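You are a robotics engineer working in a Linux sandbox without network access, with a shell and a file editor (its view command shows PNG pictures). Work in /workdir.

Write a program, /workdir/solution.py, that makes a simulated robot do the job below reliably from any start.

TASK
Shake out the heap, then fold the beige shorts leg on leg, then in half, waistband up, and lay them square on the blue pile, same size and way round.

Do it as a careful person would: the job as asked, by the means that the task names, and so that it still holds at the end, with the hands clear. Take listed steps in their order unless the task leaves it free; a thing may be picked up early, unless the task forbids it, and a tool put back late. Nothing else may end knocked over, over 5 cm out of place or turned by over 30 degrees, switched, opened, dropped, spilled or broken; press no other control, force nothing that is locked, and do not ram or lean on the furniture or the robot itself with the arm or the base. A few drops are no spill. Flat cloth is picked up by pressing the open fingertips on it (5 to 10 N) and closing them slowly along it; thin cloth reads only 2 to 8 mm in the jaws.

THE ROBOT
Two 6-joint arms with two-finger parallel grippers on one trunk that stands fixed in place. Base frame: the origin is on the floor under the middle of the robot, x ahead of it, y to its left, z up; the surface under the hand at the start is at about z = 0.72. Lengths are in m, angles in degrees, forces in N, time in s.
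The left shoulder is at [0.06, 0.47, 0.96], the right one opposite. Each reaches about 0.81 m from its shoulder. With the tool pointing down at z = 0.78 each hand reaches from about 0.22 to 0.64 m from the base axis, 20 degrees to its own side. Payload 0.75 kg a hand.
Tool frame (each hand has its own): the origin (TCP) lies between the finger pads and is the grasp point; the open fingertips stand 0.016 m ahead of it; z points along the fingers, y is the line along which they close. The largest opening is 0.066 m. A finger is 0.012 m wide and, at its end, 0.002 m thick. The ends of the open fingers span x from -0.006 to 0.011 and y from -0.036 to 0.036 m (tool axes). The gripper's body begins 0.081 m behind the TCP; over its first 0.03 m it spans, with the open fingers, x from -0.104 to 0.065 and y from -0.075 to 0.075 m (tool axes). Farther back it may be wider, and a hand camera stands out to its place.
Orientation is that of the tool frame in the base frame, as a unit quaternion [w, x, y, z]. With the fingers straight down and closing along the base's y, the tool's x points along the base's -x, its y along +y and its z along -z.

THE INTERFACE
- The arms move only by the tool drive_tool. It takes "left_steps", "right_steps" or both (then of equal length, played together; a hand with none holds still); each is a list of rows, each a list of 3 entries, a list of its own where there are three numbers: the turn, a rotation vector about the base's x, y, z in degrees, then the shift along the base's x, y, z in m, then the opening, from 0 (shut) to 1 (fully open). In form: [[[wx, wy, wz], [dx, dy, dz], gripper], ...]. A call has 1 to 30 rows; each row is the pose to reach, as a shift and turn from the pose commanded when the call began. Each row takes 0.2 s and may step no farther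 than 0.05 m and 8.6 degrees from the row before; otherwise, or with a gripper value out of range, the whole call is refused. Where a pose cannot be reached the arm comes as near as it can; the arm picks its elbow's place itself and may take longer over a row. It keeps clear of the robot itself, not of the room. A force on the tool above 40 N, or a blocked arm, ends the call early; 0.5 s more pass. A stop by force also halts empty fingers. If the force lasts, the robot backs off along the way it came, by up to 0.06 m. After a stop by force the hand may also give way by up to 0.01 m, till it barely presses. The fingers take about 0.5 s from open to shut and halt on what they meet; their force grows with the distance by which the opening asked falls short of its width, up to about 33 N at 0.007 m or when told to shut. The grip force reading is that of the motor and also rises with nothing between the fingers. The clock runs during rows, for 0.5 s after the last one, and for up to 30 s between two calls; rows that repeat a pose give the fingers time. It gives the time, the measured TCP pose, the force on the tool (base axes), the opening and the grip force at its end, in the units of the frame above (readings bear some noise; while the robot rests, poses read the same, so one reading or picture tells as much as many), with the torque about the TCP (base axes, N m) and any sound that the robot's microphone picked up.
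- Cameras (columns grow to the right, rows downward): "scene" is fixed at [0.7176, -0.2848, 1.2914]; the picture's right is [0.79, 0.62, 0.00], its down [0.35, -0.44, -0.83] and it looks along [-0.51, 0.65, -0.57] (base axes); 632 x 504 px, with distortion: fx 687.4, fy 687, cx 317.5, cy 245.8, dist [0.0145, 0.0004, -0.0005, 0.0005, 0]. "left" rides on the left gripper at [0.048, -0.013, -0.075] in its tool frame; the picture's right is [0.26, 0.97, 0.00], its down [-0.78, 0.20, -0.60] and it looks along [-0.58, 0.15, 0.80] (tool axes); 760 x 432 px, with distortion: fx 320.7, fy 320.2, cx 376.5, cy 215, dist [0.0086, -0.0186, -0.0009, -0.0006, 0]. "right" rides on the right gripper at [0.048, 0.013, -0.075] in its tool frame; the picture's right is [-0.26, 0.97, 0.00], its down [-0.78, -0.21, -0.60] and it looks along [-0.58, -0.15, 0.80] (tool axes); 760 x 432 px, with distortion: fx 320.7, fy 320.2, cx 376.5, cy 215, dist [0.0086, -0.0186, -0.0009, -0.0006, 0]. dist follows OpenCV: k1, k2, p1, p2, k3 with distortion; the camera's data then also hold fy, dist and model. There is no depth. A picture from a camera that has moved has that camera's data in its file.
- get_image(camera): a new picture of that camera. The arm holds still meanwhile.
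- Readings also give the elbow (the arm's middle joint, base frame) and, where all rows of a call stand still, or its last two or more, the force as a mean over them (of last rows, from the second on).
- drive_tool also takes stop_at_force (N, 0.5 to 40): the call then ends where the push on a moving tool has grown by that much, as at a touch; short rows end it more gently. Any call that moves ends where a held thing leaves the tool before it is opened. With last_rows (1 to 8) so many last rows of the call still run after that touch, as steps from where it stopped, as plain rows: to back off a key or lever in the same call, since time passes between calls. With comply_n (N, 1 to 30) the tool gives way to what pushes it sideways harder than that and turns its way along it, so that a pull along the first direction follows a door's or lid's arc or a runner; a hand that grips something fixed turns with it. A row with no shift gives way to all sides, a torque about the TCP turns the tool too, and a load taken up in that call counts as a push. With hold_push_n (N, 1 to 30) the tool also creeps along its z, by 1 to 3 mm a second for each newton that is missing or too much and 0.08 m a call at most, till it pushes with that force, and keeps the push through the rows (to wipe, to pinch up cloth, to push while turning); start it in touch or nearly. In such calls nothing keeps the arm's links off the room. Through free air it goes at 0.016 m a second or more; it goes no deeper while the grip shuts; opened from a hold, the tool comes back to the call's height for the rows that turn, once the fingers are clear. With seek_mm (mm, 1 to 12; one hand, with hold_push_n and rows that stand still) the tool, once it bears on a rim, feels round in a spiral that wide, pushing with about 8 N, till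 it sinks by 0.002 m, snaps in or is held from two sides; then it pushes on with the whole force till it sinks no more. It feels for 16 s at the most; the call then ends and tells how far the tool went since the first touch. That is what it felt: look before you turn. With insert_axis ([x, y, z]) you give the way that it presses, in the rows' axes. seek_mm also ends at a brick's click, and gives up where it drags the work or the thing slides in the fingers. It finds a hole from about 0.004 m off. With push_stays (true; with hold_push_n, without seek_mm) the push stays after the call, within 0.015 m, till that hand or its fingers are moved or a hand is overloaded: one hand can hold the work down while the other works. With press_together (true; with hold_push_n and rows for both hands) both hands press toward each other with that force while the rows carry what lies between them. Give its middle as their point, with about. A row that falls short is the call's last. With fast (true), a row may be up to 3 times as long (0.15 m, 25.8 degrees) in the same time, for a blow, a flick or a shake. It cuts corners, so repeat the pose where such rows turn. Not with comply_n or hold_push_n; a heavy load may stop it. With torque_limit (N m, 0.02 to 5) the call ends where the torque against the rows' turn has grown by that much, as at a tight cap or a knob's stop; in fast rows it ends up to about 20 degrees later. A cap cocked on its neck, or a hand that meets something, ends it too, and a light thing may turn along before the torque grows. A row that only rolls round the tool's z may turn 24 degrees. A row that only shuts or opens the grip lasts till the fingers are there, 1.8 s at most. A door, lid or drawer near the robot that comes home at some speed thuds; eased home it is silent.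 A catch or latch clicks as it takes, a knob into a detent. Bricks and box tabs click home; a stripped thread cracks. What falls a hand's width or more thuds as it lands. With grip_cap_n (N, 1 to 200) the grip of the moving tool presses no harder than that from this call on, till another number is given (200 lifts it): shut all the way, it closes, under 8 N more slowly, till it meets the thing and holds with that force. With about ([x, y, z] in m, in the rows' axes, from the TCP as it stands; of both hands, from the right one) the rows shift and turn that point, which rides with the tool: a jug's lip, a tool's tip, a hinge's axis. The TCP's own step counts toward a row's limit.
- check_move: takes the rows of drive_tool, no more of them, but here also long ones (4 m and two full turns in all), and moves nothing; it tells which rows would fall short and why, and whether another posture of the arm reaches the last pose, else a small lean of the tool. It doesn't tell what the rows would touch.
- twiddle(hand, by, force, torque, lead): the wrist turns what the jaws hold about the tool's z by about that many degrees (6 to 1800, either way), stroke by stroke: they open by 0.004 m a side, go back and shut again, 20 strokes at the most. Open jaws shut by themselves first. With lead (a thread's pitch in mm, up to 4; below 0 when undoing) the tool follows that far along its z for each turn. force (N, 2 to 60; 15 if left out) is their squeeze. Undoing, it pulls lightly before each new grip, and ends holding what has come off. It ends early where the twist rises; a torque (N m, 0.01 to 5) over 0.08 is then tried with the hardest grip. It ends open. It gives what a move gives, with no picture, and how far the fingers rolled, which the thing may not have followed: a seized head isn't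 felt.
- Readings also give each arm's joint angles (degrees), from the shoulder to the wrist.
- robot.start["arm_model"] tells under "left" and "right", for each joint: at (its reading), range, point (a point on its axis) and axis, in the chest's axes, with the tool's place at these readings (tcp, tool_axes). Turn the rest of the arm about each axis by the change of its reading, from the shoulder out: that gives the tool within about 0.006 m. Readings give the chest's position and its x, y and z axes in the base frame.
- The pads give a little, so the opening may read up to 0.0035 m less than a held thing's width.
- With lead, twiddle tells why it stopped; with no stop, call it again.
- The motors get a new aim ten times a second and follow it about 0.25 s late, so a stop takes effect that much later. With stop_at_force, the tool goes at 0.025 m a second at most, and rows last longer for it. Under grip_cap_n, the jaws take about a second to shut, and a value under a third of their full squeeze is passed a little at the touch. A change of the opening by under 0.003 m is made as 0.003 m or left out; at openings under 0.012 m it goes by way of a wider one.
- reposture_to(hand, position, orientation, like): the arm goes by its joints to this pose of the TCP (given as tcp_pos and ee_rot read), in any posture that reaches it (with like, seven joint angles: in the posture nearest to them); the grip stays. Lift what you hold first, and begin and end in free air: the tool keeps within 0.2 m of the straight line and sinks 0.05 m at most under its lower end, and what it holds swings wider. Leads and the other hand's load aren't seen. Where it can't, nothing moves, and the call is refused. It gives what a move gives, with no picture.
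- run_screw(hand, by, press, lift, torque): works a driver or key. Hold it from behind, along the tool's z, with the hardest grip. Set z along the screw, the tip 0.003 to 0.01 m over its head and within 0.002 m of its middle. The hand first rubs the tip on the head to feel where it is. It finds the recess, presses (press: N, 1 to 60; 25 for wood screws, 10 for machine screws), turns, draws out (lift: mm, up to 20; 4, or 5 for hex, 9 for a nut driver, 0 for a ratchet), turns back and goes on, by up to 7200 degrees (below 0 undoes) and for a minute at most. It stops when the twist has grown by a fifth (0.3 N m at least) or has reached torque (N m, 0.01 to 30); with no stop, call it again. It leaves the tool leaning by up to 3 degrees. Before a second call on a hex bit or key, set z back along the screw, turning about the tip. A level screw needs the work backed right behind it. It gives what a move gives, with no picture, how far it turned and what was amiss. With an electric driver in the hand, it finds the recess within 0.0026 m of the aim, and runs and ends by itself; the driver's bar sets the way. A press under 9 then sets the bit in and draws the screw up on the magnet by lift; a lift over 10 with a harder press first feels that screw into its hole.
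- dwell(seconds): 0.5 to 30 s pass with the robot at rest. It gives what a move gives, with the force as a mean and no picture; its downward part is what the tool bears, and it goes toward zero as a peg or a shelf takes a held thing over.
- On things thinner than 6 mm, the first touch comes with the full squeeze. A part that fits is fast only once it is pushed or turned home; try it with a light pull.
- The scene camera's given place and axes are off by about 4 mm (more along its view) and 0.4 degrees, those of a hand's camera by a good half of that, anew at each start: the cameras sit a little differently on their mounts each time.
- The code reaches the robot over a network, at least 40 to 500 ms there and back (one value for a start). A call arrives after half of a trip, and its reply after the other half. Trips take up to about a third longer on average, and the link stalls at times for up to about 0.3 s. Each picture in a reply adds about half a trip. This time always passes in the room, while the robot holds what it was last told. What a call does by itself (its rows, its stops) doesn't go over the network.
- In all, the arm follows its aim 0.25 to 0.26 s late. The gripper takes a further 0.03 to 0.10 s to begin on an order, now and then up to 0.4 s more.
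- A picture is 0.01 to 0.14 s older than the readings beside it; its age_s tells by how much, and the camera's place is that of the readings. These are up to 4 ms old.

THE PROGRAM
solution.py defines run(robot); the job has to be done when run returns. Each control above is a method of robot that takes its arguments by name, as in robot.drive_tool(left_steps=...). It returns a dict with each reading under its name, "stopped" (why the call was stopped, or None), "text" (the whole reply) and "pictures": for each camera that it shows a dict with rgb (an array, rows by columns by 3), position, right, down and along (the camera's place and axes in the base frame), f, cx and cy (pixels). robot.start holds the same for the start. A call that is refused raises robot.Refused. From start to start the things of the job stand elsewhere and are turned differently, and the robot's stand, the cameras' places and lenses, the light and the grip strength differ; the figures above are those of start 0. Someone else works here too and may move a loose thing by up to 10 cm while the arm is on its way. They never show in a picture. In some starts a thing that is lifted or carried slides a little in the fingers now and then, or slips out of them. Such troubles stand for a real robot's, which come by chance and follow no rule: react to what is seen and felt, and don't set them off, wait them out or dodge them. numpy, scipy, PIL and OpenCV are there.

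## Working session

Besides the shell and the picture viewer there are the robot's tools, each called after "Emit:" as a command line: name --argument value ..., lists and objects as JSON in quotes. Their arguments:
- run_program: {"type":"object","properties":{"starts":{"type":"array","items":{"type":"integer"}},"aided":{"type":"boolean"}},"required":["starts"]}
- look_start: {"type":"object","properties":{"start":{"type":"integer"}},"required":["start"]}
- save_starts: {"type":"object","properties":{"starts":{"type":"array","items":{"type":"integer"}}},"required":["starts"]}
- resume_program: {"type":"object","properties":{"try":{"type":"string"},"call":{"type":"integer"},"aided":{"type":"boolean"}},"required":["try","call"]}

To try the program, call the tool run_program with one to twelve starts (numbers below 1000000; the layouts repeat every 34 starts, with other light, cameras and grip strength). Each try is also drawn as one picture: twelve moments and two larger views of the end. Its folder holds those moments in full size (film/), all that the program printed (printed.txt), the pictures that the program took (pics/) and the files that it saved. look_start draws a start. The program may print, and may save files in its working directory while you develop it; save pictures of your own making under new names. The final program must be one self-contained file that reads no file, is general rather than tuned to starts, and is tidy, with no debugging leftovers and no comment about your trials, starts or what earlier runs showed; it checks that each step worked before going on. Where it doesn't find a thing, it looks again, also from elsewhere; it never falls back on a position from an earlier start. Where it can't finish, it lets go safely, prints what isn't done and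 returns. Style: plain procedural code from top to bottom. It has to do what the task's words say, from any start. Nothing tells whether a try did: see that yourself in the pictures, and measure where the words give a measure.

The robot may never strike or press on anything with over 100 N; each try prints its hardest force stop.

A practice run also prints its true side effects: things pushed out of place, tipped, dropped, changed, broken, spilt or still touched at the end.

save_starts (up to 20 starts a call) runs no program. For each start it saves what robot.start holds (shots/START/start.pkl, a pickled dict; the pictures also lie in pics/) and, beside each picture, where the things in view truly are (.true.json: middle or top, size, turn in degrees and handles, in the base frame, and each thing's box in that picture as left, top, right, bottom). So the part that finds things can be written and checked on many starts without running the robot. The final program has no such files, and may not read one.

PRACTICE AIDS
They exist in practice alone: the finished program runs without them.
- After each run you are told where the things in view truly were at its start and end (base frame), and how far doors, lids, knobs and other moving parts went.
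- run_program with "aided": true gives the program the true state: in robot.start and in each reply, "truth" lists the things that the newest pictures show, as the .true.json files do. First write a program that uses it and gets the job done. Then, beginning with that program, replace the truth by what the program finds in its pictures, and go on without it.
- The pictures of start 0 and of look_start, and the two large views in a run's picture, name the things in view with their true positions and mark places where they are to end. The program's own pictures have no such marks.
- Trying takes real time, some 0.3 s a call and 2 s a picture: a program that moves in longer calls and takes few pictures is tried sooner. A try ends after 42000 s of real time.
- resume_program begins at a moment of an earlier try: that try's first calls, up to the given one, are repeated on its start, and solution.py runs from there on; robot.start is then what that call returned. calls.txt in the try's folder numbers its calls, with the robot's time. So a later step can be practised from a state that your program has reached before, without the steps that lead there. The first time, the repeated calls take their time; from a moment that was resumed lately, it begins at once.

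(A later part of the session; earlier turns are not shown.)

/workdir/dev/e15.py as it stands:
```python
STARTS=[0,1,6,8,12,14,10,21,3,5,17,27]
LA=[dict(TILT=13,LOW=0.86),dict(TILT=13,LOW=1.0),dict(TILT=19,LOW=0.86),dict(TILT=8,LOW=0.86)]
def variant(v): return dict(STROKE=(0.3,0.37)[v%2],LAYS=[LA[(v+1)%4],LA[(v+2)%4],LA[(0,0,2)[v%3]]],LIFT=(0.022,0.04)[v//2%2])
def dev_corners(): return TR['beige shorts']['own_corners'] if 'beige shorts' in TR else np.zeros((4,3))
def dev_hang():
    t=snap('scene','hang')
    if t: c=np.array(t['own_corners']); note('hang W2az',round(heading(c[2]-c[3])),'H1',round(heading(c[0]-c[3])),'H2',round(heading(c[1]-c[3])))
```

```bash
cd /workdir/dev; ls; wc -l a_arm.py b_see.py c_find.py d_job.py devlib.py ids.py e15.py; cat a_arm.py
```

```text
a_arm.py
a_arm_018.py
a_arm_old.py
b_see.py
build.sh
c_find.py
cal.py
chain.py
d_job.py
d_job_012.py
d_job_014.py
d_job_017.py
d_job_018.py
devlib.py
e1.py
e10.py
e11.py
e12.py
e13.py
e14.py
e15.py
e2.py
e3.py
e4.py
e5.py
e6.py
e7.py
e8.py
e9.py
edit.py
fitk.py
ids.py
lay.py
lg.sh
lib0.py
lib1.py
lib2.py
mock.py
show.py
t_base.py
t_cal.py
t_heap.py
t_sc.py
t_top.py
t_w.py
t_wb.py
t_x.py
t_y.py
t_z.py
u.py
  232 a_arm.py
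  270 b_see.py
  135 c_find.py
  565 d_job.py
   36 devlib.py
    4 ids.py
    7 e15.py
 1249 total
import re

import cv2
import numpy as np
from scipy.optimize import least_squares
from scipy.spatial.transform import Rotation as Rot

HANDS = ('left', 'right')
SIDE = {'left': 1, 'right': -1}
OTHER = {'left': 'right', 'right': 'left'}
SHOULDER = {h: np.array([0.06, 0.47 * SIDE[h], 0.96]) for h in HANDS}
UPPER_ARM, FOREARM, HAND, ELBOW_OFFSET = 0.3059, 0.30, 0.20, 11.3
TIP_DEPTH, GRIP_DEPTH, HALF_OPENING = 0.016, 0.012, 0.033
DOWN = Rot.from_quat([0, 1, 0, 0])
TABLE = 0.72
BOARD_THICKNESS, PILE_HEIGHT, CLUTTER_HEIGHT = 0.008, 0.04, 0.09
UP = np.array([0.0, 0.0, 1.0])
CELL, MAP_ORIGIN, MAP_SHAPE = 0.002, np.array([0.08, -0.7]), (880, 480)
GREEN, TAN, BLUE, GREY_BLUE, HIDDEN = 1, 2, 3, 4, 5
OPEN_FINGERS = (((0, 135), (280, 113), (280, 150), (135, 432), (0, 432)),
                ((473, 195), (488, 167), (700, 275), (760, 290), (760, 432), (524, 432)))
SHUT_FINGERS = (((700, 432), (696, 305), (540, 246), (481, 212), (380, 146), (253, 190), (177, 172), (115, 250), (105, 432)),)
SURVEY_POSES = ((0.35, 0.4, 1.12, 15, -80), (0.32, 0.22, 1.15, 5, 0), (0.35, 0.42, 1.12, 15, 80),
                (0.42, 0.48, 1.15, 30, 165), (0.42, 0.15, 1.13, 38, 165))
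SWING, NEAREST, FARTHEST = 40, 0.255, 0.695
PUSH, SQUEEZE = 9, 14
BITE, STACK_BITE, SWEEP = 0.04, 0.045, 0.025
INSET, STACK_INSET = 0.018, 0.026
WAIST_SPAN, STROKE, TILT, DRAW_BACK, LOW = 0.35, 0.36, 13, 0.11, 0.86
HEM_CORNER = np.array([0.21, -0.31])
WRISTS = ((100, -30), (120, -50), (70, -10))
TOW_GRIPS = ((112, 180), (-125, 180), (-55, -90))

S = {}


# ---------------------------------------------------------------- geometry

def wrap(angle):
    return (angle + 180) % 360 - 180


def heading(v):
    return np.degrees(np.arctan2(v[1], v[0]))


def towards(angle):
    return np.array([np.cos(np.radians(angle)), np.sin(np.radians(angle))])


def unit(v):
    return np.asarray(v, float) / (np.linalg.norm(v, axis=-1, keepdims=True) + 1e-12)


def at(xy, z):
    return np.array([xy[0], xy[1], z], float)


def within(place, points):
    """Points given along and to the left of a place (x, y, heading), in the base frame."""
    return place[:2] + np.asarray(points) @ np.array([towards(place[2]), towards(place[2] + 90)])


def seen_from(place, points):
    """Points of the base frame, along and to the left of a place."""
    return (np.asarray(points) - place[:2]) @ np.array([towards(place[2]), towards(place[2] + 90)]).T


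def turn_z(angle):
    return Rot.from_euler('z', angle, degrees=True)


def orient(yaw, lean=0, lean_to=0):
    """Tool pointing down, its -x along yaw, then tipped so that it points towards lean_to."""
    return Rot.from_rotvec(np.radians(lean) * at(towards(lean_to - 90), 0)) * turn_z(yaw) * DOWN


def azimuth(h, p):
    return heading(np.asarray(p)[:2] - SHOULDER[h][:2])


def distance(h, p):
    return np.linalg.norm(np.asarray(p)[:2] - SHOULDER[h][:2])


def radial(h, p, lean=0, twist=0):
    """Tool leaning outward in the plane of the arm."""
    return orient(azimuth(h, p) + twist, lean, azimuth(h, p))


def forward(h, q):
    """Tool position and rotation matrix from pan, lift, elbow, roll, pitch and twist."""
    upper, fore, wrist = Rot.from_euler('ZYZ', [[q[0], q[1] + ELBOW_OFFSET, 0], [q[0], q[1] + q[2], 0], q[3:]],
                                        degrees=True).as_matrix()
    tool = fore @ wrist
    return SHOULDER[h] + upper[:, 2] * UPPER_ARM + fore[:, 2] * FOREARM + tool[:, 2] * HAND, tool


def inverse(h, p, tool):
    """The joint angles of a pose, and the wrist's place as seen from the shoulder."""
    wrist = np.asarray(p) - HAND * tool.apply(UP) - SHOULDER[h]
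    d = np.clip(np.linalg.norm(wrist), 0.1, 0.6)
    bend = 180 - np.degrees(np.arccos((UPPER_ARM ** 2 + FOREARM ** 2 - d * d) / (2 * UPPER_ARM * FOREARM)))
    lift = np.degrees(np.arctan2(np.hypot(*wrist[:2]), wrist[2])
                      - np.arccos((UPPER_ARM ** 2 + d * d - FOREARM ** 2) / (2 * UPPER_ARM * d)))
    fore = Rot.from_euler('ZY', [heading(wrist), lift + bend], degrees=True)
    roll, pitch, twist = (fore.inv() * tool).as_euler('ZYZ', degrees=True)
    if abs(roll) > 100:
        roll, pitch, twist = wrap(roll + 180), -pitch, wrap(twist + 180)
    return np.array([heading(wrist), lift - ELBOW_OFFSET, bend + ELBOW_OFFSET, roll, pitch, twist]), wrist


def reachable(h, p, tool, spare=0.0):
    """Whether the arm takes this pose with some room left in every joint."""
    q, wrist = inverse(h, p, tool)
    _, lift, _, roll, pitch, twist = q - S['fit'][h][6:]
    out = np.hypot(*wrist[:2]) + spare
    return (0.13 < np.hypot(out, wrist[2]) < 0.592 and out > 0.08 and lift < 68
            and abs(roll) < 85 and -100 < pitch < 120 and abs(twist) < 168)


def reach_pose(h, tip, yaw, least_lean=0, swing=0):
    """Pose with the fingertips at tip and the least lean; tip gives way, upward or inward, if no lean reaches it."""
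    tip = np.array(tip, float)
    twist = np.clip(yaw - azimuth(h, tip), -160, 160)
    if tip[0] < NEAREST and tip[2] < 0.88 and least_lean == 0:
        tool = orient(azimuth(h, tip) + twist, min(45, (NEAREST - tip[0]) / 0.0013), 180)
        return tip - GRIP_DEPTH * tool.apply(UP), tool
    for _ in range(70):
        for lean in range(least_lean, max(least_lean, int(np.interp(tip[2], (0.755, 0.85), (48, 90)))) + 1, 3):
            tool = orient(azimuth(h, tip) + twist, lean, azimuth(h, tip) + swing)
            p = tip - GRIP_DEPTH * tool.apply(UP)
            if reachable(h, p, tool, 0.012):
                return p, tool
        outward = towards(azimuth(h, tip)) * np.sign(distance(h, tip) - 0.4)
        tip += 0.008 * (UP if tip[2] < 0.8 and distance(h, tip) > 0.4 else at(-outward, 0))
    return p, tool


def with_errors(h, p, tool, sign):
    """A pose as read turned into the true one (sign 1), or the other way round (sign -1)."""
    q = inverse(h, p, tool)[0]
    before, after = forward(h, q), forward(h, q + sign * S['fit'][h][6:])
    return [p + after[0] - before[0], Rot.from_matrix(after[1] @ before[1].T) * tool]


# ---------------------------------------------------------------- moving

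def reading(h):
    w, x, y, z = S['reply'][h + '_ee_rot']
    return [np.array(S['reply'][h + '_tcp_pos']), Rot.from_quat([x, y, z, w])]


def measured(h):
    return with_errors(h, *reading(h), 1)


def fingertip(h):
    p, tool = measured(h)
    return p + GRIP_DEPTH * tool.apply(UP)


def between(h, a, b, s, by_joints):
    """Pose part way from a to b, either by the joints or straight with the tool turning along with the arm."""
    grip = a[2] + (b[2] - a[2]) * s
    if by_joints:
        ends = [inverse(h, *e[:2])[0] for e in (a, b)]
        p, axes = forward(h, ends[0] + (ends[1] - ends[0]) * s)
        return [p, Rot.from_matrix(axes), grip]
    ends = [(turn_z(-azimuth(h, e[0])) * e[1] * DOWN.inv()).as_euler('YXZ') for e in (a, b)]
    p = a[0] + (b[0] - a[0]) * s
    return [p, turn_z(azimuth(h, p)) * Rot.from_euler('YXZ', ends[0] + (ends[1] - ends[0]) * s) * DOWN, grip]


def row_sizes(paths):
    return np.array([(np.linalg.norm(a[0] - b[0]), np.degrees((a[1] * b[1].inv()).magnitude()))
                     for rows in paths for a, b in zip(rows, rows[1:])])


def way(p=None, tool=None, grip=None, step=0.048, rows=1, by_joints=False):
    """A waypoint; what is left out stays as it is. step is the longest row, rows their least number."""
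    return {'pose': [None if p is None else np.array(p, float), tool, grip], 'step': step, 'rows': rows,
            'by_joints': by_joints}


def plan(ways):
    """The poses to send for these waypoints, row by row, and the row at which each waypoint is reached."""
    path, arrivals = {h: [S['sent'][h][:2] + S[h][2:]] for h in ways}, []
    for points in zip(*ways.values()):
        goal, least = {}, 1
        for h, w in zip(ways, points):
            w['pose'] = pose = [old if new is None else new for old, new in zip(S[h], w['pose'])]
            least = max(least, w['rows'], int(np.ceil(np.linalg.norm(pose[0] - S[h][0]) / w['step'] - 1e-6)))
            S[h], goal[h] = list(pose), with_errors(h, *pose[:2], -1) + pose[2:]
        for count in range(least, least + 60):
            shares = np.arange(count + 1) / count
            if not arrivals and any(w['by_joints'] for w in points):
                shares = np.r_[0, np.linspace(0.35 / count, 1, count + 1)]
            part = {h: [between(h, path[h][-1], goal[h], s, w['by_joints'] or count > least + 20) for s in shares]
                    for h, w in zip(ways, points)}
            if (row_sizes(part.values()) < [0.14, 24]).all():
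                break
        for h in ways:
            path[h] += part[h][1:]
        arrivals.append(len(path[h]) - 1)
    return path, arrivals


def move(ways, hold=0, tries=3, **options):
    """Drives each hand through its waypoints, all in step; after a stop it goes on more slowly. False if it fell short."""
    path, arrivals = plan(ways)
    path = {h: rows + rows[-1:] * hold for h, rows in path.items()}
    fast = {'fast': True} if (row_sizes(path.values()) > [0.0498, 8.5]).any() else {}
    for first in range(0, arrivals[-1] + hold, 30):
        steps = {h + '_steps': [[np.degrees((r[1] * rows[first][1].inv()).as_rotvec()).round(4).tolist(),
                                 (r[0] - rows[first][0]).round(6).tolist(), float(np.clip(r[2], 0, 1))]
                                for r in rows[first + 1:first + 31]] for h, rows in path.items()}
        reply = S['reply'] = S['robot'].drive_tool(**steps, **fast, **options)
        short = ' '.join(str(reply[key]) for key in reply if 'reach' in key)
        if reply['stopped'] or short:
            note('STOPPED', reply['stopped'], short, arrivals)  # DEV
            row = first + int((re.findall(r'row (\d+)', reply['stopped'] or short) + [1])[0])
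            for h in ways:
                S[h], S['sent'][h] = measured(h) + path[h][row][2:], reading(h)
            done = int(np.searchsorted(arrivals[:-1], row)) + bool(short)
            if tries == 1 or done == len(arrivals):
                return False
            rest = {h: [dict(w, step=min(w['step'], 0.04)) for w in points[done:]] for h, points in ways.items()}
            return move(rest, hold, tries - 1, **options)
    S['sent'].update({h: rows[-1] for h, rows in path.items()})
    return True
```

```bash
cd /workdir/dev; cat d_job.py | head -420
```

```text
# ---------------------------------------------------------------- looking

def picture(h):
    reply = S['robot'].get_image(camera=h)
    record(h, reply)  # DEV
    view = make_view(h, reply['pictures'][h])
    return settle(view) if 'board' in S['fit'] else view


def rest_way(h):
    p = np.array([0.33, 0.42 * SIDE[h], 1.08])
    return way(p, radial(h, p, 15, 60 * SIDE[h]), 1, 0.12, by_joints=True)


def look_way(h, xy, height, swing=0):
    """Waypoint from which the hand's camera sees xy from above, between its fingers."""
    lean_to = azimuth(h, xy) + swing * SIDE[h]
    for lean in range(47, 100, 4):
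        tool = orient(lean_to + 155 * SIDE[h], lean, lean_to)
        ray = tool.apply([-0.78, 0.13 * SIDE[h], 0.62])
        p = at(xy, TABLE) + ray * height / ray[2] - tool.apply([0.048, -0.013 * SIDE[h], -0.075])
        if reachable(h, p, tool, 0.025):
            return way(p, tool, 1, 0.12, by_joints=True)
    return look_way(h, xy, height, swing - 10) if swing > 0 else rest_way(h)


def look(targets, height, swings=(0,), parked=()):
    """Pictures from above of each hand's target."""
    views = []
    for swing in swings:
        ways = {h: [look_way(h, xy, height, swing)] for h, xy in targets.items()}
        move({**ways, **{h: [rest_way(h)] for h in parked}}, hold=1)
        views += [picture(h) for h in targets]
    return views


def watch(xy):
    """A picture of xy from the right hand, which stays high on its own side."""
    wrist = at(SHOULDER['right'][:2] + 0.465 * towards(azimuth('right', xy) - 4), 1.29)
    tool = radial('right', wrist, 8 + np.degrees(np.arctan2(distance('right', xy) - 0.53, 0.52)), -162)
    if (tool * S['right'][1].inv()).magnitude() > np.radians(5):
        move({'right': [way(wrist + HAND * tool.apply(UP), tool, 1, 0.12, by_joints=True)]}, hold=1)
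    return picture('right')


def survey():
    """Looks round, calibrates the cameras and finds table, pile, heap and clutter."""
    views = [make_view(h, start) for h, start in S['robot'].start['pictures'].items()]
    for rise in (0.0, 0.1):
        for x, y, z, lean, twist in SURVEY_POSES:
            move({h: [way([x, y * SIDE[h], z + rise], radial(h, [x, y * SIDE[h]], lean, twist * SIDE[h]), 1, 0.1)]
                  for h in HANDS}, hold=1)
            views += [picture(h) for h in HANDS]
        table = guess_table(views)
        if table is None:
            continue
        S['fit']['table'] = table
        calibrate(views, (0.15, 0.08, 0.04))
        pile = find_pile(views)
        if pile is None:
            continue
        S['fit']['board'] = guess_board(views, fit_box(pile))
        calibrate(views, (0.04, 0.02))
        cloth, pile = find_cloth(views)[0], find_pile(views)
        if cloth is None or pile is None:
            continue
        S['pile'] = fit_box(pile)
        S['middle'], S['clutter'] = cells_of(cloth).mean(0), find_clutter(views, cloth)
        S['near'] = np.sort(box_corners(S['fit']['table'])[:, 0])[:2].mean()
        S['room'] = [cells_of(S['clutter'])[:, 1].max(initial=-0.35), box_corners(S['fit']['board'])[:, 1].min()]
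        note('survey', S['near'], np.array(S['room']), S['pile'], S['fit']['left'][6:].round(1), S['fit']['right'][6:].round(1))  # DEV
        return True
    return False


# ---------------------------------------------------------------- handling cloth

def touch_point(xy, tool, level):
    """Where the TCP is when the fingertips touch the level at xy."""
    axes = tool.as_matrix()
    tip = TIP_DEPTH * axes[:, 2]
    return at(xy - tip[:2], level - tip[2] - min(0.011 * axes[2, 0], -0.006 * axes[2, 0]))


def has_room(p, tool):
    """Whether the gripper's body keeps off the clutter and off the robot's own stand."""
    body = p + tool.apply([[x, side * y, -0.07] for x, y in ((0, 0), (0, 0.08), (-0.105, 0.04), (0.075, 0.04)) for side in (1, -1)])
    return body[0, 0] > NEAREST and not (sample(S['clutter'], body) & (body[:, 2] < TABLE + CLUTTER_HEIGHT)).any()


def pinch_tool(h, places, yaws, leeway=30, leans=range(-36, 46, 4)):
    """The most upright tool with level fingertips that reaches the places, its pads about along one of yaws."""
    choices = [(abs(off) * 20 / max(leeway, 1) + abs(lean) + 25 * rank, yaw + off, lean)
               for rank, yaw in enumerate(yaws) for off in range(-leeway, leeway + 1, 10) for lean in leans]
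    for _, yaw, lean in sorted(choices):
        tool = orient(yaw, lean, yaw if abs(wrap(yaw - azimuth(h, places[0]))) < 90 else yaw + 180)
        touches = [touch_point(xy, tool, TABLE) for xy in places]
        if all(reachable(h, p - 0.01 * UP, tool, 0.012) and has_room(p, tool) for p in touches):
            return tool
    return None


def edge_bite(h, point, outward, yaws, depth=None, **limits):
    """A pinch over an edge: one finger pins the cloth, the other sweeps in from beside it."""
    start = point + outward * (HALF_OPENING - (depth or BITE))
    places = [start, start - outward * SWEEP]
    return places + [pinch_tool(h, places, yaws, **limits)]


def corner_bite(h, corner, **limits):
    """A pinch across the tip of a corner."""
    inward = unit(sum(corner['edges']))
    place = corner['point'] + inward * (0.018 + corner['blunt'])
    return [place, place + 0.003 * inward, pinch_tool(h, [place], [heading(inward)], 50, **limits)]


def holds(hands):
    return all(0.0005 < S['reply'][h + '_width'] < 0.035 for h in hands)


def pinch(bites, cloth, level=TABLE, opening=1.0):
    """Presses the open fingertips down and closes them; a bite is where they land, where they meet, and the tool."""
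    if any(tool is None for _, _, tool in bites.values()):
        note('no tool', {h: b[0].round(3) for h, b in bites.items()})  # DEV
        return False
    S['facing'].update({h: 90 * np.sign(tool.apply([-1, 0, 0])[1]) for h, (_, _, tool) in bites.items()})
    touch = {h: touch_point(start, tool, level) for h, (start, _, tool) in bites.items()}
    ways = {}
    for h, (_, _, tool) in bites.items():
        back = -tool.apply(UP) if tool.apply([1, 0, 0])[2] < 0 else UP
        ways[h] = [way(touch[h] + 0.09 * back + 0.08 * UP, tool, 1, 0.11, by_joints=True), way(touch[h] + 0.09 * back)]
    if not move(ways):
        return False
    tag('hover')  # DEV
    for h in bites if level == TABLE else ():
        shift = cloth_shift(picture(h), cloth, bites[h][0], level)
        if shift is None:
            return False
        touch[h][:2] += shift
    move({h: [way(touch[h] + 0.055 * UP, grip=opening), way(touch[h] + 0.025 * UP)] for h in bites})
    report('low', bites)  # DEV
    for h in bites:
        S['sent'][h] = reading(h)
    move({h: [way(touch[h] + 0.004 * UP, rows=3)] for h in bites}, hold=5, hold_push_n=PUSH, insert_axis=[0, 0, -1])
    report('press', bites)  # DEV
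    for h in bites:
        S[h][0] = at(S[h][0], measured(h)[0][2] - 0.005)
        S['sent'][h] = with_errors(h, *S[h][:2], -1)
    meet = {h: S[h][0] + at(end - start, 0) for h, (start, end, _) in bites.items()}
    move({h: [way(meet[h], grip=0.15, rows=5), way(meet[h] + 0.006 * UP, grip=0)] for h in bites}, hold=1, grip_cap_n=200)
    report('shut', bites)  # DEV
    move({h: [way(meet[h] + 0.012 * UP, grip=0), way(rows=2), way(meet[h] + 0.05 * UP, rows=2)] for h in bites},
         grip_cap_n=SQUEEZE)
    report('lift', bites)  # DEV
    if not holds(bites):
        release(bites)
        return False
    return True


def release(hands, away=np.zeros(2), rise=0.0):
    """Opens the fingers, and on leaving wipes what stood up between them down towards away."""
    ways = {}
    for h in hands:
        p, tool = S[h][:2]
        yaw = heading(tool.apply([-1, 0, 0]))
        ways[h] = []
        for far, up, grip, rows in ((0.01, 0.002 + rise, 0.55, 3), (0.04, 0.01 + rise, 0.55, 3), (0.048, 0.05, 0.55, 2),
                                    (0.03, 0.13, 1, 2)):
            pose = p + at(far * away, up), tool
            if not reachable(h, *pose):
                tip = pose[0] + GRIP_DEPTH * tool.apply(UP)
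                pose = reach_pose(h, tip, azimuth(h, tip) + wrap(yaw - azimuth(h, tip)), 30)
            ways[h].append(way(*pose, grip, rows=rows))
    move(ways, grip_cap_n=200)


def carry(h, tip, yaw, step=0.048, lean=0):
    return way(*reach_pose(h, tip, yaw, lean), step=step)


def dangle(xy, z, wrist, step):
    """Waypoint for the left hand while the shorts hang from it; wrist is its twist and its swing."""
    return way(*reach_pose('left', at(xy, z), azimuth('left', xy) + wrist[0], 42, wrist[1]), step=step, by_joints=True)


def shake(hands, times):
    move({h: [way(S[h][0] - 0.1 * k * UP, step=0.12) for _ in range(times) for k in (1, 0)] for h in hands}, hold=1)
    report('shake', hands)  # DEV
    return holds(hands)


def carry_between(span, stations):
    """Carries an edge between the hands; a station is its middle, its yaw and tilt, the row length and the lean."""
    ways = {h: [] for h in HANDS}
    for middle, yaw, tilt, step, lean in stations:
        half = Rot.from_euler('ZX', [yaw, tilt], degrees=True).apply([0, span / 2, 0])
        for h in HANDS:
            ways[h].append(carry(h, middle + SIDE[h] * half, yaw + S['facing'][h], step, lean))
    move(ways)
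    return holds(HANDS)


def fling(span, lane, tilt, ending):
    """Shakes what hangs between the hands, swings it out along the lane and draws it back to the lane's start."""
    far = max((s for s in np.arange(0.2, 0.42, 0.01)
               if all(distance(h, within(lane, (s, SIDE[h] * span / 2))) < FARTHEST for h in HANDS)), default=0.2)
    stroke = min(STROKE, far + lane[0] - 0.19)
    track = [(far - stroke, 1.31, 0.08, 57), (far, 1.27, stroke / 2.9, 66), (far + 0.008, 1.265, 0.1, 66),
             (far + 0.008, 1.16, 0.12, 63), (far - 0.03, 1.06, 0.12, 54)] + ending
    stations = [(at(within(lane, (s, 0)), z), lane[2], tilt, step, lean) for s, z, step, lean in track]
    if not (carry_between(span, stations[:1]) and shake(HANDS, 3)):
        return False
    snap('scene', 'spread'); note('fling', lane, float(far), float(stroke))  # DEV
    return carry_between(span, stations[1:])


def peek(lean_to):
    """Tips the left hand about its fingertips so that its camera looks down past what it holds."""
    tip, tool = S['left'][0] + GRIP_DEPTH * S['left'][1].apply(UP), orient(lean_to + 162, 66, lean_to)
    move({'left': [way(tip - GRIP_DEPTH * tool.apply(UP), tool, rows=3)]}, hold=1)
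    return picture('left')


def put_down():
    """Lays whatever the hands still hold on the middle of the table, and lets go."""
    x, y = max(0.33, S['near'] + 0.12), np.clip(S['room'][0] + 0.22, 0.02, 0.14)
    if holds(HANDS):
        span = np.linalg.norm(fingertip('left') - fingertip('right'))
        carry_between(span, [([0.5, y, 1.2], 0, 0, 0.07, 54), ([x, y, TABLE + 0.03], 0, 0, 0.05, 33)])
    else:
        for h in HANDS:
            if holds([h]):
                tips = [0.45, y - 0.12 * SIDE[h], 1.25], [0.45, y, 0.95], [0.42, y + 0.1 * SIDE[h], TABLE + 0.05]
                move({OTHER[h]: [rest_way(OTHER[h])]})
                move({h: [carry(h, tip, -90 * SIDE[h], 0.07) for tip in tips]})
    held = [h for h in HANDS if holds([h])]
    if held:
        S['hints'], S['middle'] = [fingertip(held[-1])[:2]], np.array([x + 0.1, y])
        release(held)


# ---------------------------------------------------------------- shaking out

def take_first_corner():
    """The left hand pinches the corner of the heap that looks most like one of the waistband's."""
    for attempt in range(4):
        tag('heap')  # DEV
        cloth, bare = find_cloth(look({'left': S['middle']}, 0.42 + 0.04 * attempt, (0, SWING), ['right']))
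        if cloth is None:
            continue
        S['middle'] = cells_of(cloth).mean(0)
        corners = sorted(find_corners(cloth, bare), key=lambda corner: roundness(corner) + 60 * min(
            [np.linalg.norm(corner['point'] - hint) for hint in S['hints']], default=0))
        dev_corner(corners, (2, 3))  # DEV
        bites = [bite for bite in (corner_bite('left', corner) for corner in corners[:3]) if bite[2] is not None]
        if bites and pinch({'left': bites[0]}, cloth, opening=0.72):
            return True
    return False


def far_corners(cloth, bare, goal):
    """The corners near goal that may end the waistband, whose other end the left hand holds."""
    held, found = fingertip('left'), []
    for corner in find_corners(cloth, bare):
        span, to_hand = np.linalg.norm(at(corner['point'], TABLE) - held), unit(held[:2] - corner['point'])
        if (0.26 < span < 0.38 and max(edge @ to_hand for edge in corner['edges']) > 0.3
                and np.linalg.norm(corner['point'] - goal) < 0.13 and roundness(corner) < 8):
            found.append(corner)
    dev_corner(sorted(found, key=roundness), (2, 3), find_corners(cloth, bare), held)  # DEV
    return sorted(found, key=roundness)


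def take_second_corner():
    """Shakes the shorts from the left hand, lays them out in a curve, and pinches the waistband's far corner."""
    goal = np.array([max(0.33, S['near'] + 0.14), np.clip(S['room'][0] + 0.11, 0.05, 0.08)])
    curve = (((-0.033, 0.295), 1.37, 0.1), ((-0.043, 0.32), 1.26, 0.08), ((0.06, 0.04), 1.09, 0.07),
             ((0.1, -0.072), 1.02, 0.06), ((0.2, -0.077), 0.95, 0.05), ((0.275, -0.07), 0.875, 0.04), ((0.285, 0.03), 0.87, 0.05))
    for wrist in WRISTS:
        here, twist = S['left'][0], -inverse('left', *S['left'][:2])[0][5]
        move({'left': [dangle(here[:2], here[2] + 0.1, (twist, 0), 0.05), dangle(goal + [0.055, 0.05], 1.41, wrist, 0.08)],
              'right': [way(), rest_way('right')]})
        if not shake(['left'], 2):
            return False
        dev_hang()  # DEV
        move({'left': [dangle(goal + offset, z, wrist, step) for offset, z, step in curve]})
        S['hints'], S['middle'], views = [fingertip('left')[:2]], goal + [0.1, 0.08], []
        if not holds(['left']):
            return False
        for aim, height in ((goal - [0.01, 0.075], 0.4), (goal + [0.04, -0.145], 0.45)):
            tag('fan')  # DEV
            views += look({'right': aim}, height)
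            cloth, bare = find_cloth(views)
            for corner in far_corners(cloth, bare, goal)[:1] if cloth is not None else ():
                if pinch({'right': corner_bite('right', corner, leans=range(24, 46, 4))}, cloth, opening=0.72):
                    S['facing'] = {'left': -90, 'right': 90}
                    return holds(HANDS)
                views = []
        tag('x')  # DEV
        move({'right': [rest_way('right')]})
    return False


def lay_flat():
    """Flings the shorts out by their waistband; gives where they lie, the waistband's ends and how open they are."""
    x, y = max(0.31, S['near'] + 0.08), np.clip(S['room'][0] + 0.27, 0.04, 0.2)
    laid = (carry_between(WAIST_SPAN - 0.05, [([0.36, y, 1.0], 0, 0, 0.06, 30)])
            and fling(WAIST_SPAN, np.array([x, y, 0]), 0,
                      [(0.13, 0.86, 0.07, 27), (0.03, 0.77, 0.045, 0), (0, TABLE + 0.012, 0.03, 0)]))
    S['hints'], S['middle'] = [fingertip(h)[:2] + [-0.03, INSET * SIDE[h]] for h in HANDS], np.array([x + 0.1, y])
    if not laid:
        return None
    release(HANDS, np.array([-0.9, 0.0]))
    tag('flat')  # DEV
    cloth, bare = find_cloth(look({'left': [x + 0.12, y + 0.16], 'right': [x + 0.12, y - 0.16]}, 0.52))
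    if cloth is None:
        return None
    left, right = S['hints'] = waist_ends(cloth, *S['hints'])
    shape = [(0.0, 0.18), (0.2, 0.24), (0.4, 0.24), (0.4, -0.24), (0.2, -0.24), (0.0, -0.18)]
    covered = 1 - bare[polygon_mask(within(np.r_[(left + right) / 2, heading(left - right) - 90], shape))].mean()
    note('flat', left, right, float(np.linalg.norm(left - right)), float(covered)); truth('flat')  # DEV
    return cloth, left, right, covered


def shake_out():
    """From the heap to shorts that lie open with their waistband towards the robot."""
    if not (take_first_corner() and take_second_corner()):
        return None
    for least_waist, least_cover in ((0.372, 0.88), (0.362, 0.85), (0.35, 0.8), (0.35, 0.8)):
        flat = lay_flat()
        if flat is None:
            return None
        cloth, left, right, covered = flat
        if covered > least_cover and least_waist < np.linalg.norm(left - right) < 0.41:
            return cloth, left, right
        across = unit(left - right)
        bites = {h: edge_bite(h, end - SIDE[h] * across * INSET, towards(heading(across) + 90), [heading(-SIDE[h] * across)])
                 for h, end in zip(HANDS, (left, right))}
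        if S['reply']['time_s'] > 150: return None  # DEV
        if covered < 0.55 or not pinch(bites, cloth):
            return None
    return None


# ---------------------------------------------------------------- folding

def pinch_doubled(cloth, left, right):
    """Both hands take the doubled waistband, whose ends lie about at left and right."""
    across, outward, bites = unit(left - right), towards(heading(left - right) + 90), {}
    for h, end, inset, leans in (('left', left, INSET, range(20, 33, 4)), ('right', right, STACK_INSET, range(28, 46, 4))):
        end = edge_point(cloth, end - 0.03 * SIDE[h] * across, outward)
        end = edge_point(cloth, end - 0.02 * outward, SIDE[h] * across, 0.006)
        place = edge_point(cloth, end - inset * SIDE[h] * across, outward)
        bites[h] = edge_bite(h, place, outward, [heading(across)], STACK_BITE, leeway=10, leans=leans)
        note('doubled', h, place)  # DEV
    return pinch(bites, cloth)


def fold_legs(cloth, left, right):
    """Lays the waistband's left end on its right one and takes it up doubled, so that leg falls on leg."""
    across, down = unit(left - right), towards(heading(left - right) - 90)
    if not pinch({'left': edge_bite('left', left - INSET * across, -down, [heading(across)])}, cloth):
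        return False
    centre, radius = (left + right) / 2 - 0.003 * across, np.linalg.norm(left - right) / 2 - INSET + 0.003
    arc = [(centre + across * radius * towards(a)[0] + down * (BITE + 0.02 * towards(a)[1]), 0.85 * radius * towards(a)[1], a)
           for a in range(30, 181, 30)]
    move({'left': [carry('left', at(xy, TABLE + 0.02 + rise), heading(across) - a, 0.045) for xy, rise, a in arc]})
    S['hints'] = [right]
    if not holds(['left']):
        return False
    release(['left'], -0.85 * down, 0.01)
    for attempt in range(3):
        tag('leg')  # DEV
        cloth, _ = find_cloth(look({'left': (centre + right) / 2 + 0.04 * down}, 0.36 + 0.04 * attempt, parked=['right']))
        truth('leg')  # DEV
        if cloth is not None and pinch_doubled(cloth, centre, right):
            return True
    return False


def folding_place():
    """Where the corner between both folds is to lie, and its heading: on bare table and in both hands' reach."""
    room = depth_in(box_mask(S['fit']['table']) & ~box_mask(S['fit']['board'], -0.02) & ~S['clutter'])
    shape = [(-0.03, 0), (-0.02, -0.28), (0.1, -0.31), (0.22, -0.33), (0.32, -0.32), (0.42, -0.31), (0.42, -0.06),
             (0.28, 0), (0.14, 0)]

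    def merit(place):
        margins = np.r_[sample(room, within(place, shape)).min(), 0.735 - distance('right', within(place, (0.22, -0.155))),
                        within(place, (-DRAW_BACK, -0.155))[0] - 0.115, place[0] - 0.23]
        return -np.exp(-margins / 0.02).sum() - abs(place[2] + 10) / 100 - place[0]

    return max((np.array([x, y, turn]) for x in np.arange(0.25, 0.37, 0.015) for y in np.arange(0.06, 0.33, 0.015)
                for turn in range(-20, 11, 5)), key=merit)


def lay_legs(place, span):
    """Flings the doubled legs out, hung askew so that they spread; gives where the fold belongs and how far they are off."""
    hands = np.r_[within(place, (-DRAW_BACK, -INSET - span / 2)), place[2]]
    if not fling(span, hands - [0, 0, TILT], TILT, [(0.13, LOW, 0.07, 36), (0, 0.97, 0.04, 36)]):
        return None, np.inf
    snap('scene', 'z'); report('laid'); tag('legs')  # DEV
    cloth, _ = find_cloth([peek(place[2] - 58)])
    if cloth is None:
        return place, np.inf
    legs, corner = cells_of(cloth), seen_from(hands, within(place, HEM_CORNER))
    legs = legs[np.linalg.norm(seen_from(hands, legs) - corner, axis=1) < 0.17]
    if len(legs) < 200:
        return place, np.inf
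    turn = np.degrees((np.percentile(seen_from(hands, legs)[:, 1], 0.5) - corner[1]) / corner[0])
    hands[2] += np.clip(turn, -12, 12)
    short = corner[0] - np.percentile(seen_from(hands, legs)[:, 0], 98)
    note('legs', TILT, LOW, place, 'turn', turn, 'short', short, 'H', seen_from(place, np.array(dev_corners())[:2, :2]))  # DEV
    return np.r_[within(hands, (DRAW_BACK - np.clip(short, -0.04, 0.04), INSET + span / 2)), hands[2]], max(abs(turn) / 12, abs(short) / 0.04)


def fold_half():
    """Lays the legs on the table and the waistband over them; gives the place of the corner between both folds."""
    span, aim = np.linalg.norm(fingertip('left') - fingertip('right')) + 0.008, folding_place()
```

```bash
cd /workdir/dev; cat d_job.py | tail -n +421; cat e15.py; cat devlib.py; cat build.sh
```

```text
    for attempt in range(3):
        globals().update(LAYS[attempt])  # DEV
        place, miss = lay_legs(aim, span)
        miss = 9  # DEV
        if place is None or miss < 1:
            break
    over = ((0.05, 0.95, TILT / 2, 0.04), (0.165, 0.86, 0, 0.035), (0.22, TABLE + 0.028, 0, 0.03))
    if place is None or not carry_between(span, [(at(within(place, (u, -INSET - span / 2)), z), place[2], tilt, step, 33)
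                                                 for u, z, tilt, step in over]):
        return None
    report('over'); note('place', place)  # DEV
    S['hints'], S['middle'] = [within(place, (0.27, -0.18))], within(place, (0.13, -0.14))
    release(HANDS, towards(place[2]), 0.005)
    return place


# ---------------------------------------------------------------- stacking

def see_pile():
    """Where the pile's top is now, or None."""
    tag('pile')  # DEV
    for height in (0.56, 0.62):
        pile = find_pile(look({'left': S['pile'][:2]}, height, (SWING, 0), ['right']))
        if pile is not None:
            S['fit']['board'][:2] += (fit_box(pile) - S['pile'])[:2]
            S['pile'] = fit_box(pile)
            note('pile', S['pile'], TR.get('folded blue shorts'))  # DEV
            return pile
    return None


def tow_path(lead, place, goal):
    """Where to draw the point lead so that the cloth trails from place to goal: the points, its places, and the miss."""
    grip = seen_from(place, lead)
    trail = np.linalg.norm(grip) + 0.012 / np.linalg.norm(grip)

    def follow(x):
        points, turns = [lead], [place[2]]
        for steer in np.interp(np.linspace(0, 5, 20), range(6), x[1:]):
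            points.append(points[-1] + x[0] / 20 * towards(turns[-1] + heading(grip) + steer))
            turns.append(turns[-1] + np.degrees(x[0] / 20 * towards(steer)[1] / trail))
        last = np.r_[within(np.r_[points[-1], turns[-1]], -grip), turns[-1]]
        return np.c_[points, turns], (last - goal) * [1, 1, 0.003]

    length = np.linalg.norm((goal - place)[:2]) + 0.01
    best = least_squares(lambda x: np.r_[follow(x)[1] / 0.003, x[1:] / 60, x[0] / 0.3], np.r_[length, np.linspace(-30, 30, 6)],
                         bounds=([0] + [-60] * 6, [1.7 * length + 0.05] + [60] * 6), x_scale=[0.1] + [20] * 6, max_nfev=30)
    track, miss = follow(best.x)
    return track, np.linalg.norm(miss)


def tow_bite(cloth, place, corner, side):
    """A pinch over one side of the folded shorts, next to one of their corners; both are named by their heading."""
    tip, outward = tip_of(cloth, place[2] + corner), towards(place[2] + side)
    along = unit(place[:2] - tip - outward * ((place[:2] - tip) @ outward))
    return edge_bite('left', edge_point(cloth, tip + 0.032 * along, outward), outward,
                     [place[2] + side - 90, place[2] + side + 90], 0.042)


def tow(shape, place, pile):
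    """Draws the folded shorts by one corner till they lie on the pile, steering by the right hand's camera."""
    goal, cloth, slope = S['pile'][[0, 1, 4]], polygon_mask(within(place, shape)), depth_in(box_mask(S['pile']))
    on_pile = sample(pile, place)
    bites = [(tow_bite(cloth, place, *grip), grip[1]) for grip in (TOW_GRIPS if on_pile else TOW_GRIPS[:1])]
    bite, side = min(bites, key=lambda choice: tow_path(choice[0][1], place, goal)[1] + (choice[0][2] is None))
    note('tow', place, goal, [round(tow_path(b[1], place, goal)[1], 3) for b, _ in bites], bite[1])  # DEV
    if not pinch({'left': bite}, cloth, TABLE + PILE_HEIGHT * on_pile):
        return place
    grip, yaw = seen_from(place, bite[1]), heading(S['left'][1].apply([-1, 0, 0]))
    yaw = azimuth('left', bite[1]) + wrap(yaw - azimuth('left', bite[1])) - place[2]
    tag('carry')  # DEV
    for rows in (14, 20, 20) if on_pile else (9, 10, 13, 20, 20):
        lead = fingertip('left')[:2]
        track, miss = tow_path(lead, place, goal)
        if np.linalg.norm(track[-1, :2] - lead) < 0.005 or not holds(['left']):
            break
        stops = track[rows:0:-max(1, int(0.035 / np.linalg.norm(track[1, :2] - lead)))][::-1]
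        heights = TABLE + np.interp(sample(slope, stops), (-0.12, -0.06), (0.035, PILE_HEIGHT + LIFT))
        move({'left': [carry('left', at(stop, z), yaw + stop[2]) for stop, z in zip(stops, heights)]})
        guess = np.r_[within(np.r_[fingertip('left')[:2], stops[-1, 2]], -seen_from(place, lead)), stops[-1, 2]]
        place = find_shape([watch(guess[:2])], shape, guess, pile)
        note('towed', float(miss), 'aim', stops[-1], 'hand', fingertip('left'), 'guess', guess, 'seen', place, 'grip', seen_from(place, fingertip('left')[:2]) - grip)  # DEV
    move({'left': [carry('left', at(within(place, grip), TABLE + PILE_HEIGHT + 0.014), yaw + place[2], 0.02)]})
    release(['left'], towards(place[2] + side))
    return place


def stack(shape, place, pile):
    """Brings the folded shorts onto the pile and squares them up; gives how far their corners are off."""
    goal = S['pile'][[0, 1, 4]]
    for attempt in range(4):
        guess = tow(shape, place, pile)
        tag('end')  # DEV
        place = find_shape(look({'left': guess[:2]}, 0.56, (SWING, 0), ['right']), shape, guess, pile)
        miss = np.abs(seen_from(goal, within(place, shape)) - shape).max()
        note('stacked', place - goal, float(miss)); truth('end'); snap('scene', 'final')  # DEV
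        if attempt == 1 or S['reply']['time_s'] > 245: break  # DEV
        if miss < 0.013 + 0.002 * attempt:
            break
    return miss


# ---------------------------------------------------------------- the job

def do_job():
    """Gives None when the job is done, else what is left undone."""
    if not survey():
        return 'the table, the pile or the heap was not found, so the shorts are neither folded nor stacked'
    for attempt in range(3):
        flat = shake_out()
        corner = fold_half() if flat and fold_legs(*flat) else None
        if corner is None:
            put_down()
            if S['reply']['time_s'] > 100: return 'dev stop'  # DEV
            continue
        tag('folded')  # DEV
        cloth, _ = find_cloth(look({'left': S['middle']}, 0.52, (0, SWING), ['right']))
        truth('folded')  # DEV
        pile = see_pile()
        if pile is None:
            return 'the pile was not found again, so the folded shorts lie on the table'
        if cloth is None:
            continue
        place, shape, gap = square_up(cloth, pile, corner[2])
        oversize = np.ptp(shape, axis=0) - S['pile'][2:4]
        note('folded', place, 'oversize', oversize, 'gap', float(gap), 'A', seen_from(corner, within(place, [shape[:, 0].min(), shape[:, 1].max()])))  # DEV
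        miss = stack(shape, place, pile)
        if miss > 0.025:
            return 'the folded shorts lie %.0f cm off the pile' % (100 * miss)
        if np.abs(oversize).max() > 0.025:
            return 'the folded shorts differ from the size of the pile by %.0f cm' % (100 * np.abs(oversize).max())
        return None
    return 'the shorts could not be folded, and they are not on the pile'


def run(robot):
    S.update(robot=robot, reply=robot.start, hints=[], facing={},
             fit={'scene': np.zeros(6), 'left': np.zeros(12), 'right': np.zeros(12)})
    S['sent'] = {h: reading(h) for h in HANDS}
    for h in HANDS:
        S[h] = measured(h) + [1.0]
    dev_start()  # DEV
    undone = do_job()
    if undone:
        print('Not done: %s.' % undone)
STARTS=[0,1,6,8,12,14,10,21,3,5,17,27]
LA=[dict(TILT=13,LOW=0.86),dict(TILT=13,LOW=1.0),dict(TILT=19,LOW=0.86),dict(TILT=8,LOW=0.86)]
def variant(v): return dict(STROKE=(0.3,0.37)[v%2],LAYS=[LA[(v+1)%4],LA[(v+2)%4],LA[(0,0,2)[v%3]]],LIFT=(0.022,0.04)[v//2%2])
def dev_corners(): return TR['beige shorts']['own_corners'] if 'beige shorts' in TR else np.zeros((4,3))
def dev_hang():
    t=snap('scene','hang')
    if t: c=np.array(t['own_corners']); note('hang W2az',round(heading(c[2]-c[3])),'H1',round(heading(c[0]-c[3])),'H2',round(heading(c[1]-c[3])))
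import time,pickle,warnings
warnings.filterwarnings('ignore')
T0=time.time(); TR={}; LOG=[]; D={'tag':'survey'}
def note(*a):
    with open('log.txt','a') as f: print('[%d|%.1f]'%(time.time()-T0,S['reply']['time_s']),*[np.round(x,3).tolist() if isinstance(x,(np.ndarray,float)) else x for x in a],file=f)
def report(tag,hands=HANDS):
    r=S['reply']
    for h in hands:
        m=measured(h); note(tag,h,m[0],'err',np.round((m[0]-S[h][0])*1000).astype(int),'r',np.round(np.degrees((S[h][1].inv()*m[1]).as_rotvec()),1),'Fz',r[h+'_force'][2],'w',r[h+'_width']*1000,'g',r[h+'_grasp_force'])
def absorb(r):
    for t in r.get('truth',[]) or []:
        if t['name'].startswith('folded') and t['centre'][2]<0.745: continue
        TR[t['name']]=t
def truth(tag=''):
    t=TR.get('beige shorts')
    if t: note('  TRUTH',tag,t['own_corners'],'neck',t['neck'],'top',t['top_z'],'open',t['lies_open'],{k:v for k,v in t.items() if k not in('name','box','own_corners','neck','centre','top_z','lies_open','corners')} or '',t['corners'] if tag in('folded','end') else '')
    return t
def tag(t): D['tag']=t
def record(h,r,tag=None):
    absorb(r)
    LOG.append(dict(h=h,tag=tag or D['tag'],truth=dict(TR),t=S['reply']['time_s'],reply={k:v for k,v in S['reply'].items() if k not in('pictures','text','truth')}))
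    pickle.dump(LOG,open('log.pkl','wb'))
    pickle.dump({k:v for k,v in S.items() if k in('fit','near','room','pile','middle','hints')},open('state.pkl','wb'))
def snap(h,tag):
    r=S['robot'].get_image(camera=h); record(h,r,tag); return truth(tag) if any(t['name']=='beige shorts' for t in r.get('truth') or []) else None
def dev_start():
    robot=S['robot']
    for h in HANDS+('scene',): record(h,robot.start,'start')
    n=which(robot); D['v']=v=STARTS.index(n) if n in STARTS else 0; D['n']=n; globals().update(variant(v)); note('start',n,variant(v))
def dev_corner(corners,idx,every=None,held=None):
    t=TR.get('beige shorts')
    def miss(c): return min(np.linalg.norm(c['point']-t['own_corners'][i][:2]) for i in idx) if t else 0
    truth(D['tag'])
    for c in (corners if every is None else every)[:6]: note('   corner','*' if miss(c)<.033 else ' ',c['point'],round(c['angle']),'round',round(roundness(c),1),'runs',np.array(c['runs']),'span',0. if held is None else float(np.linalg.norm(at(c['point'],TABLE)-held)))
    if corners and miss(corners[0])>0.033: note('VISION WRONG',corners[0]['point'])
    return [c for c in corners if miss(c)<=0.033]
#!/bin/bash
cd /workdir; cat dev/a_arm.py dev/b_see.py dev/c_find.py dev/d_job.py dev/devlib.py dev/ids.py dev/$1.py > solution.py; python3 -m py_compile solution.py
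```

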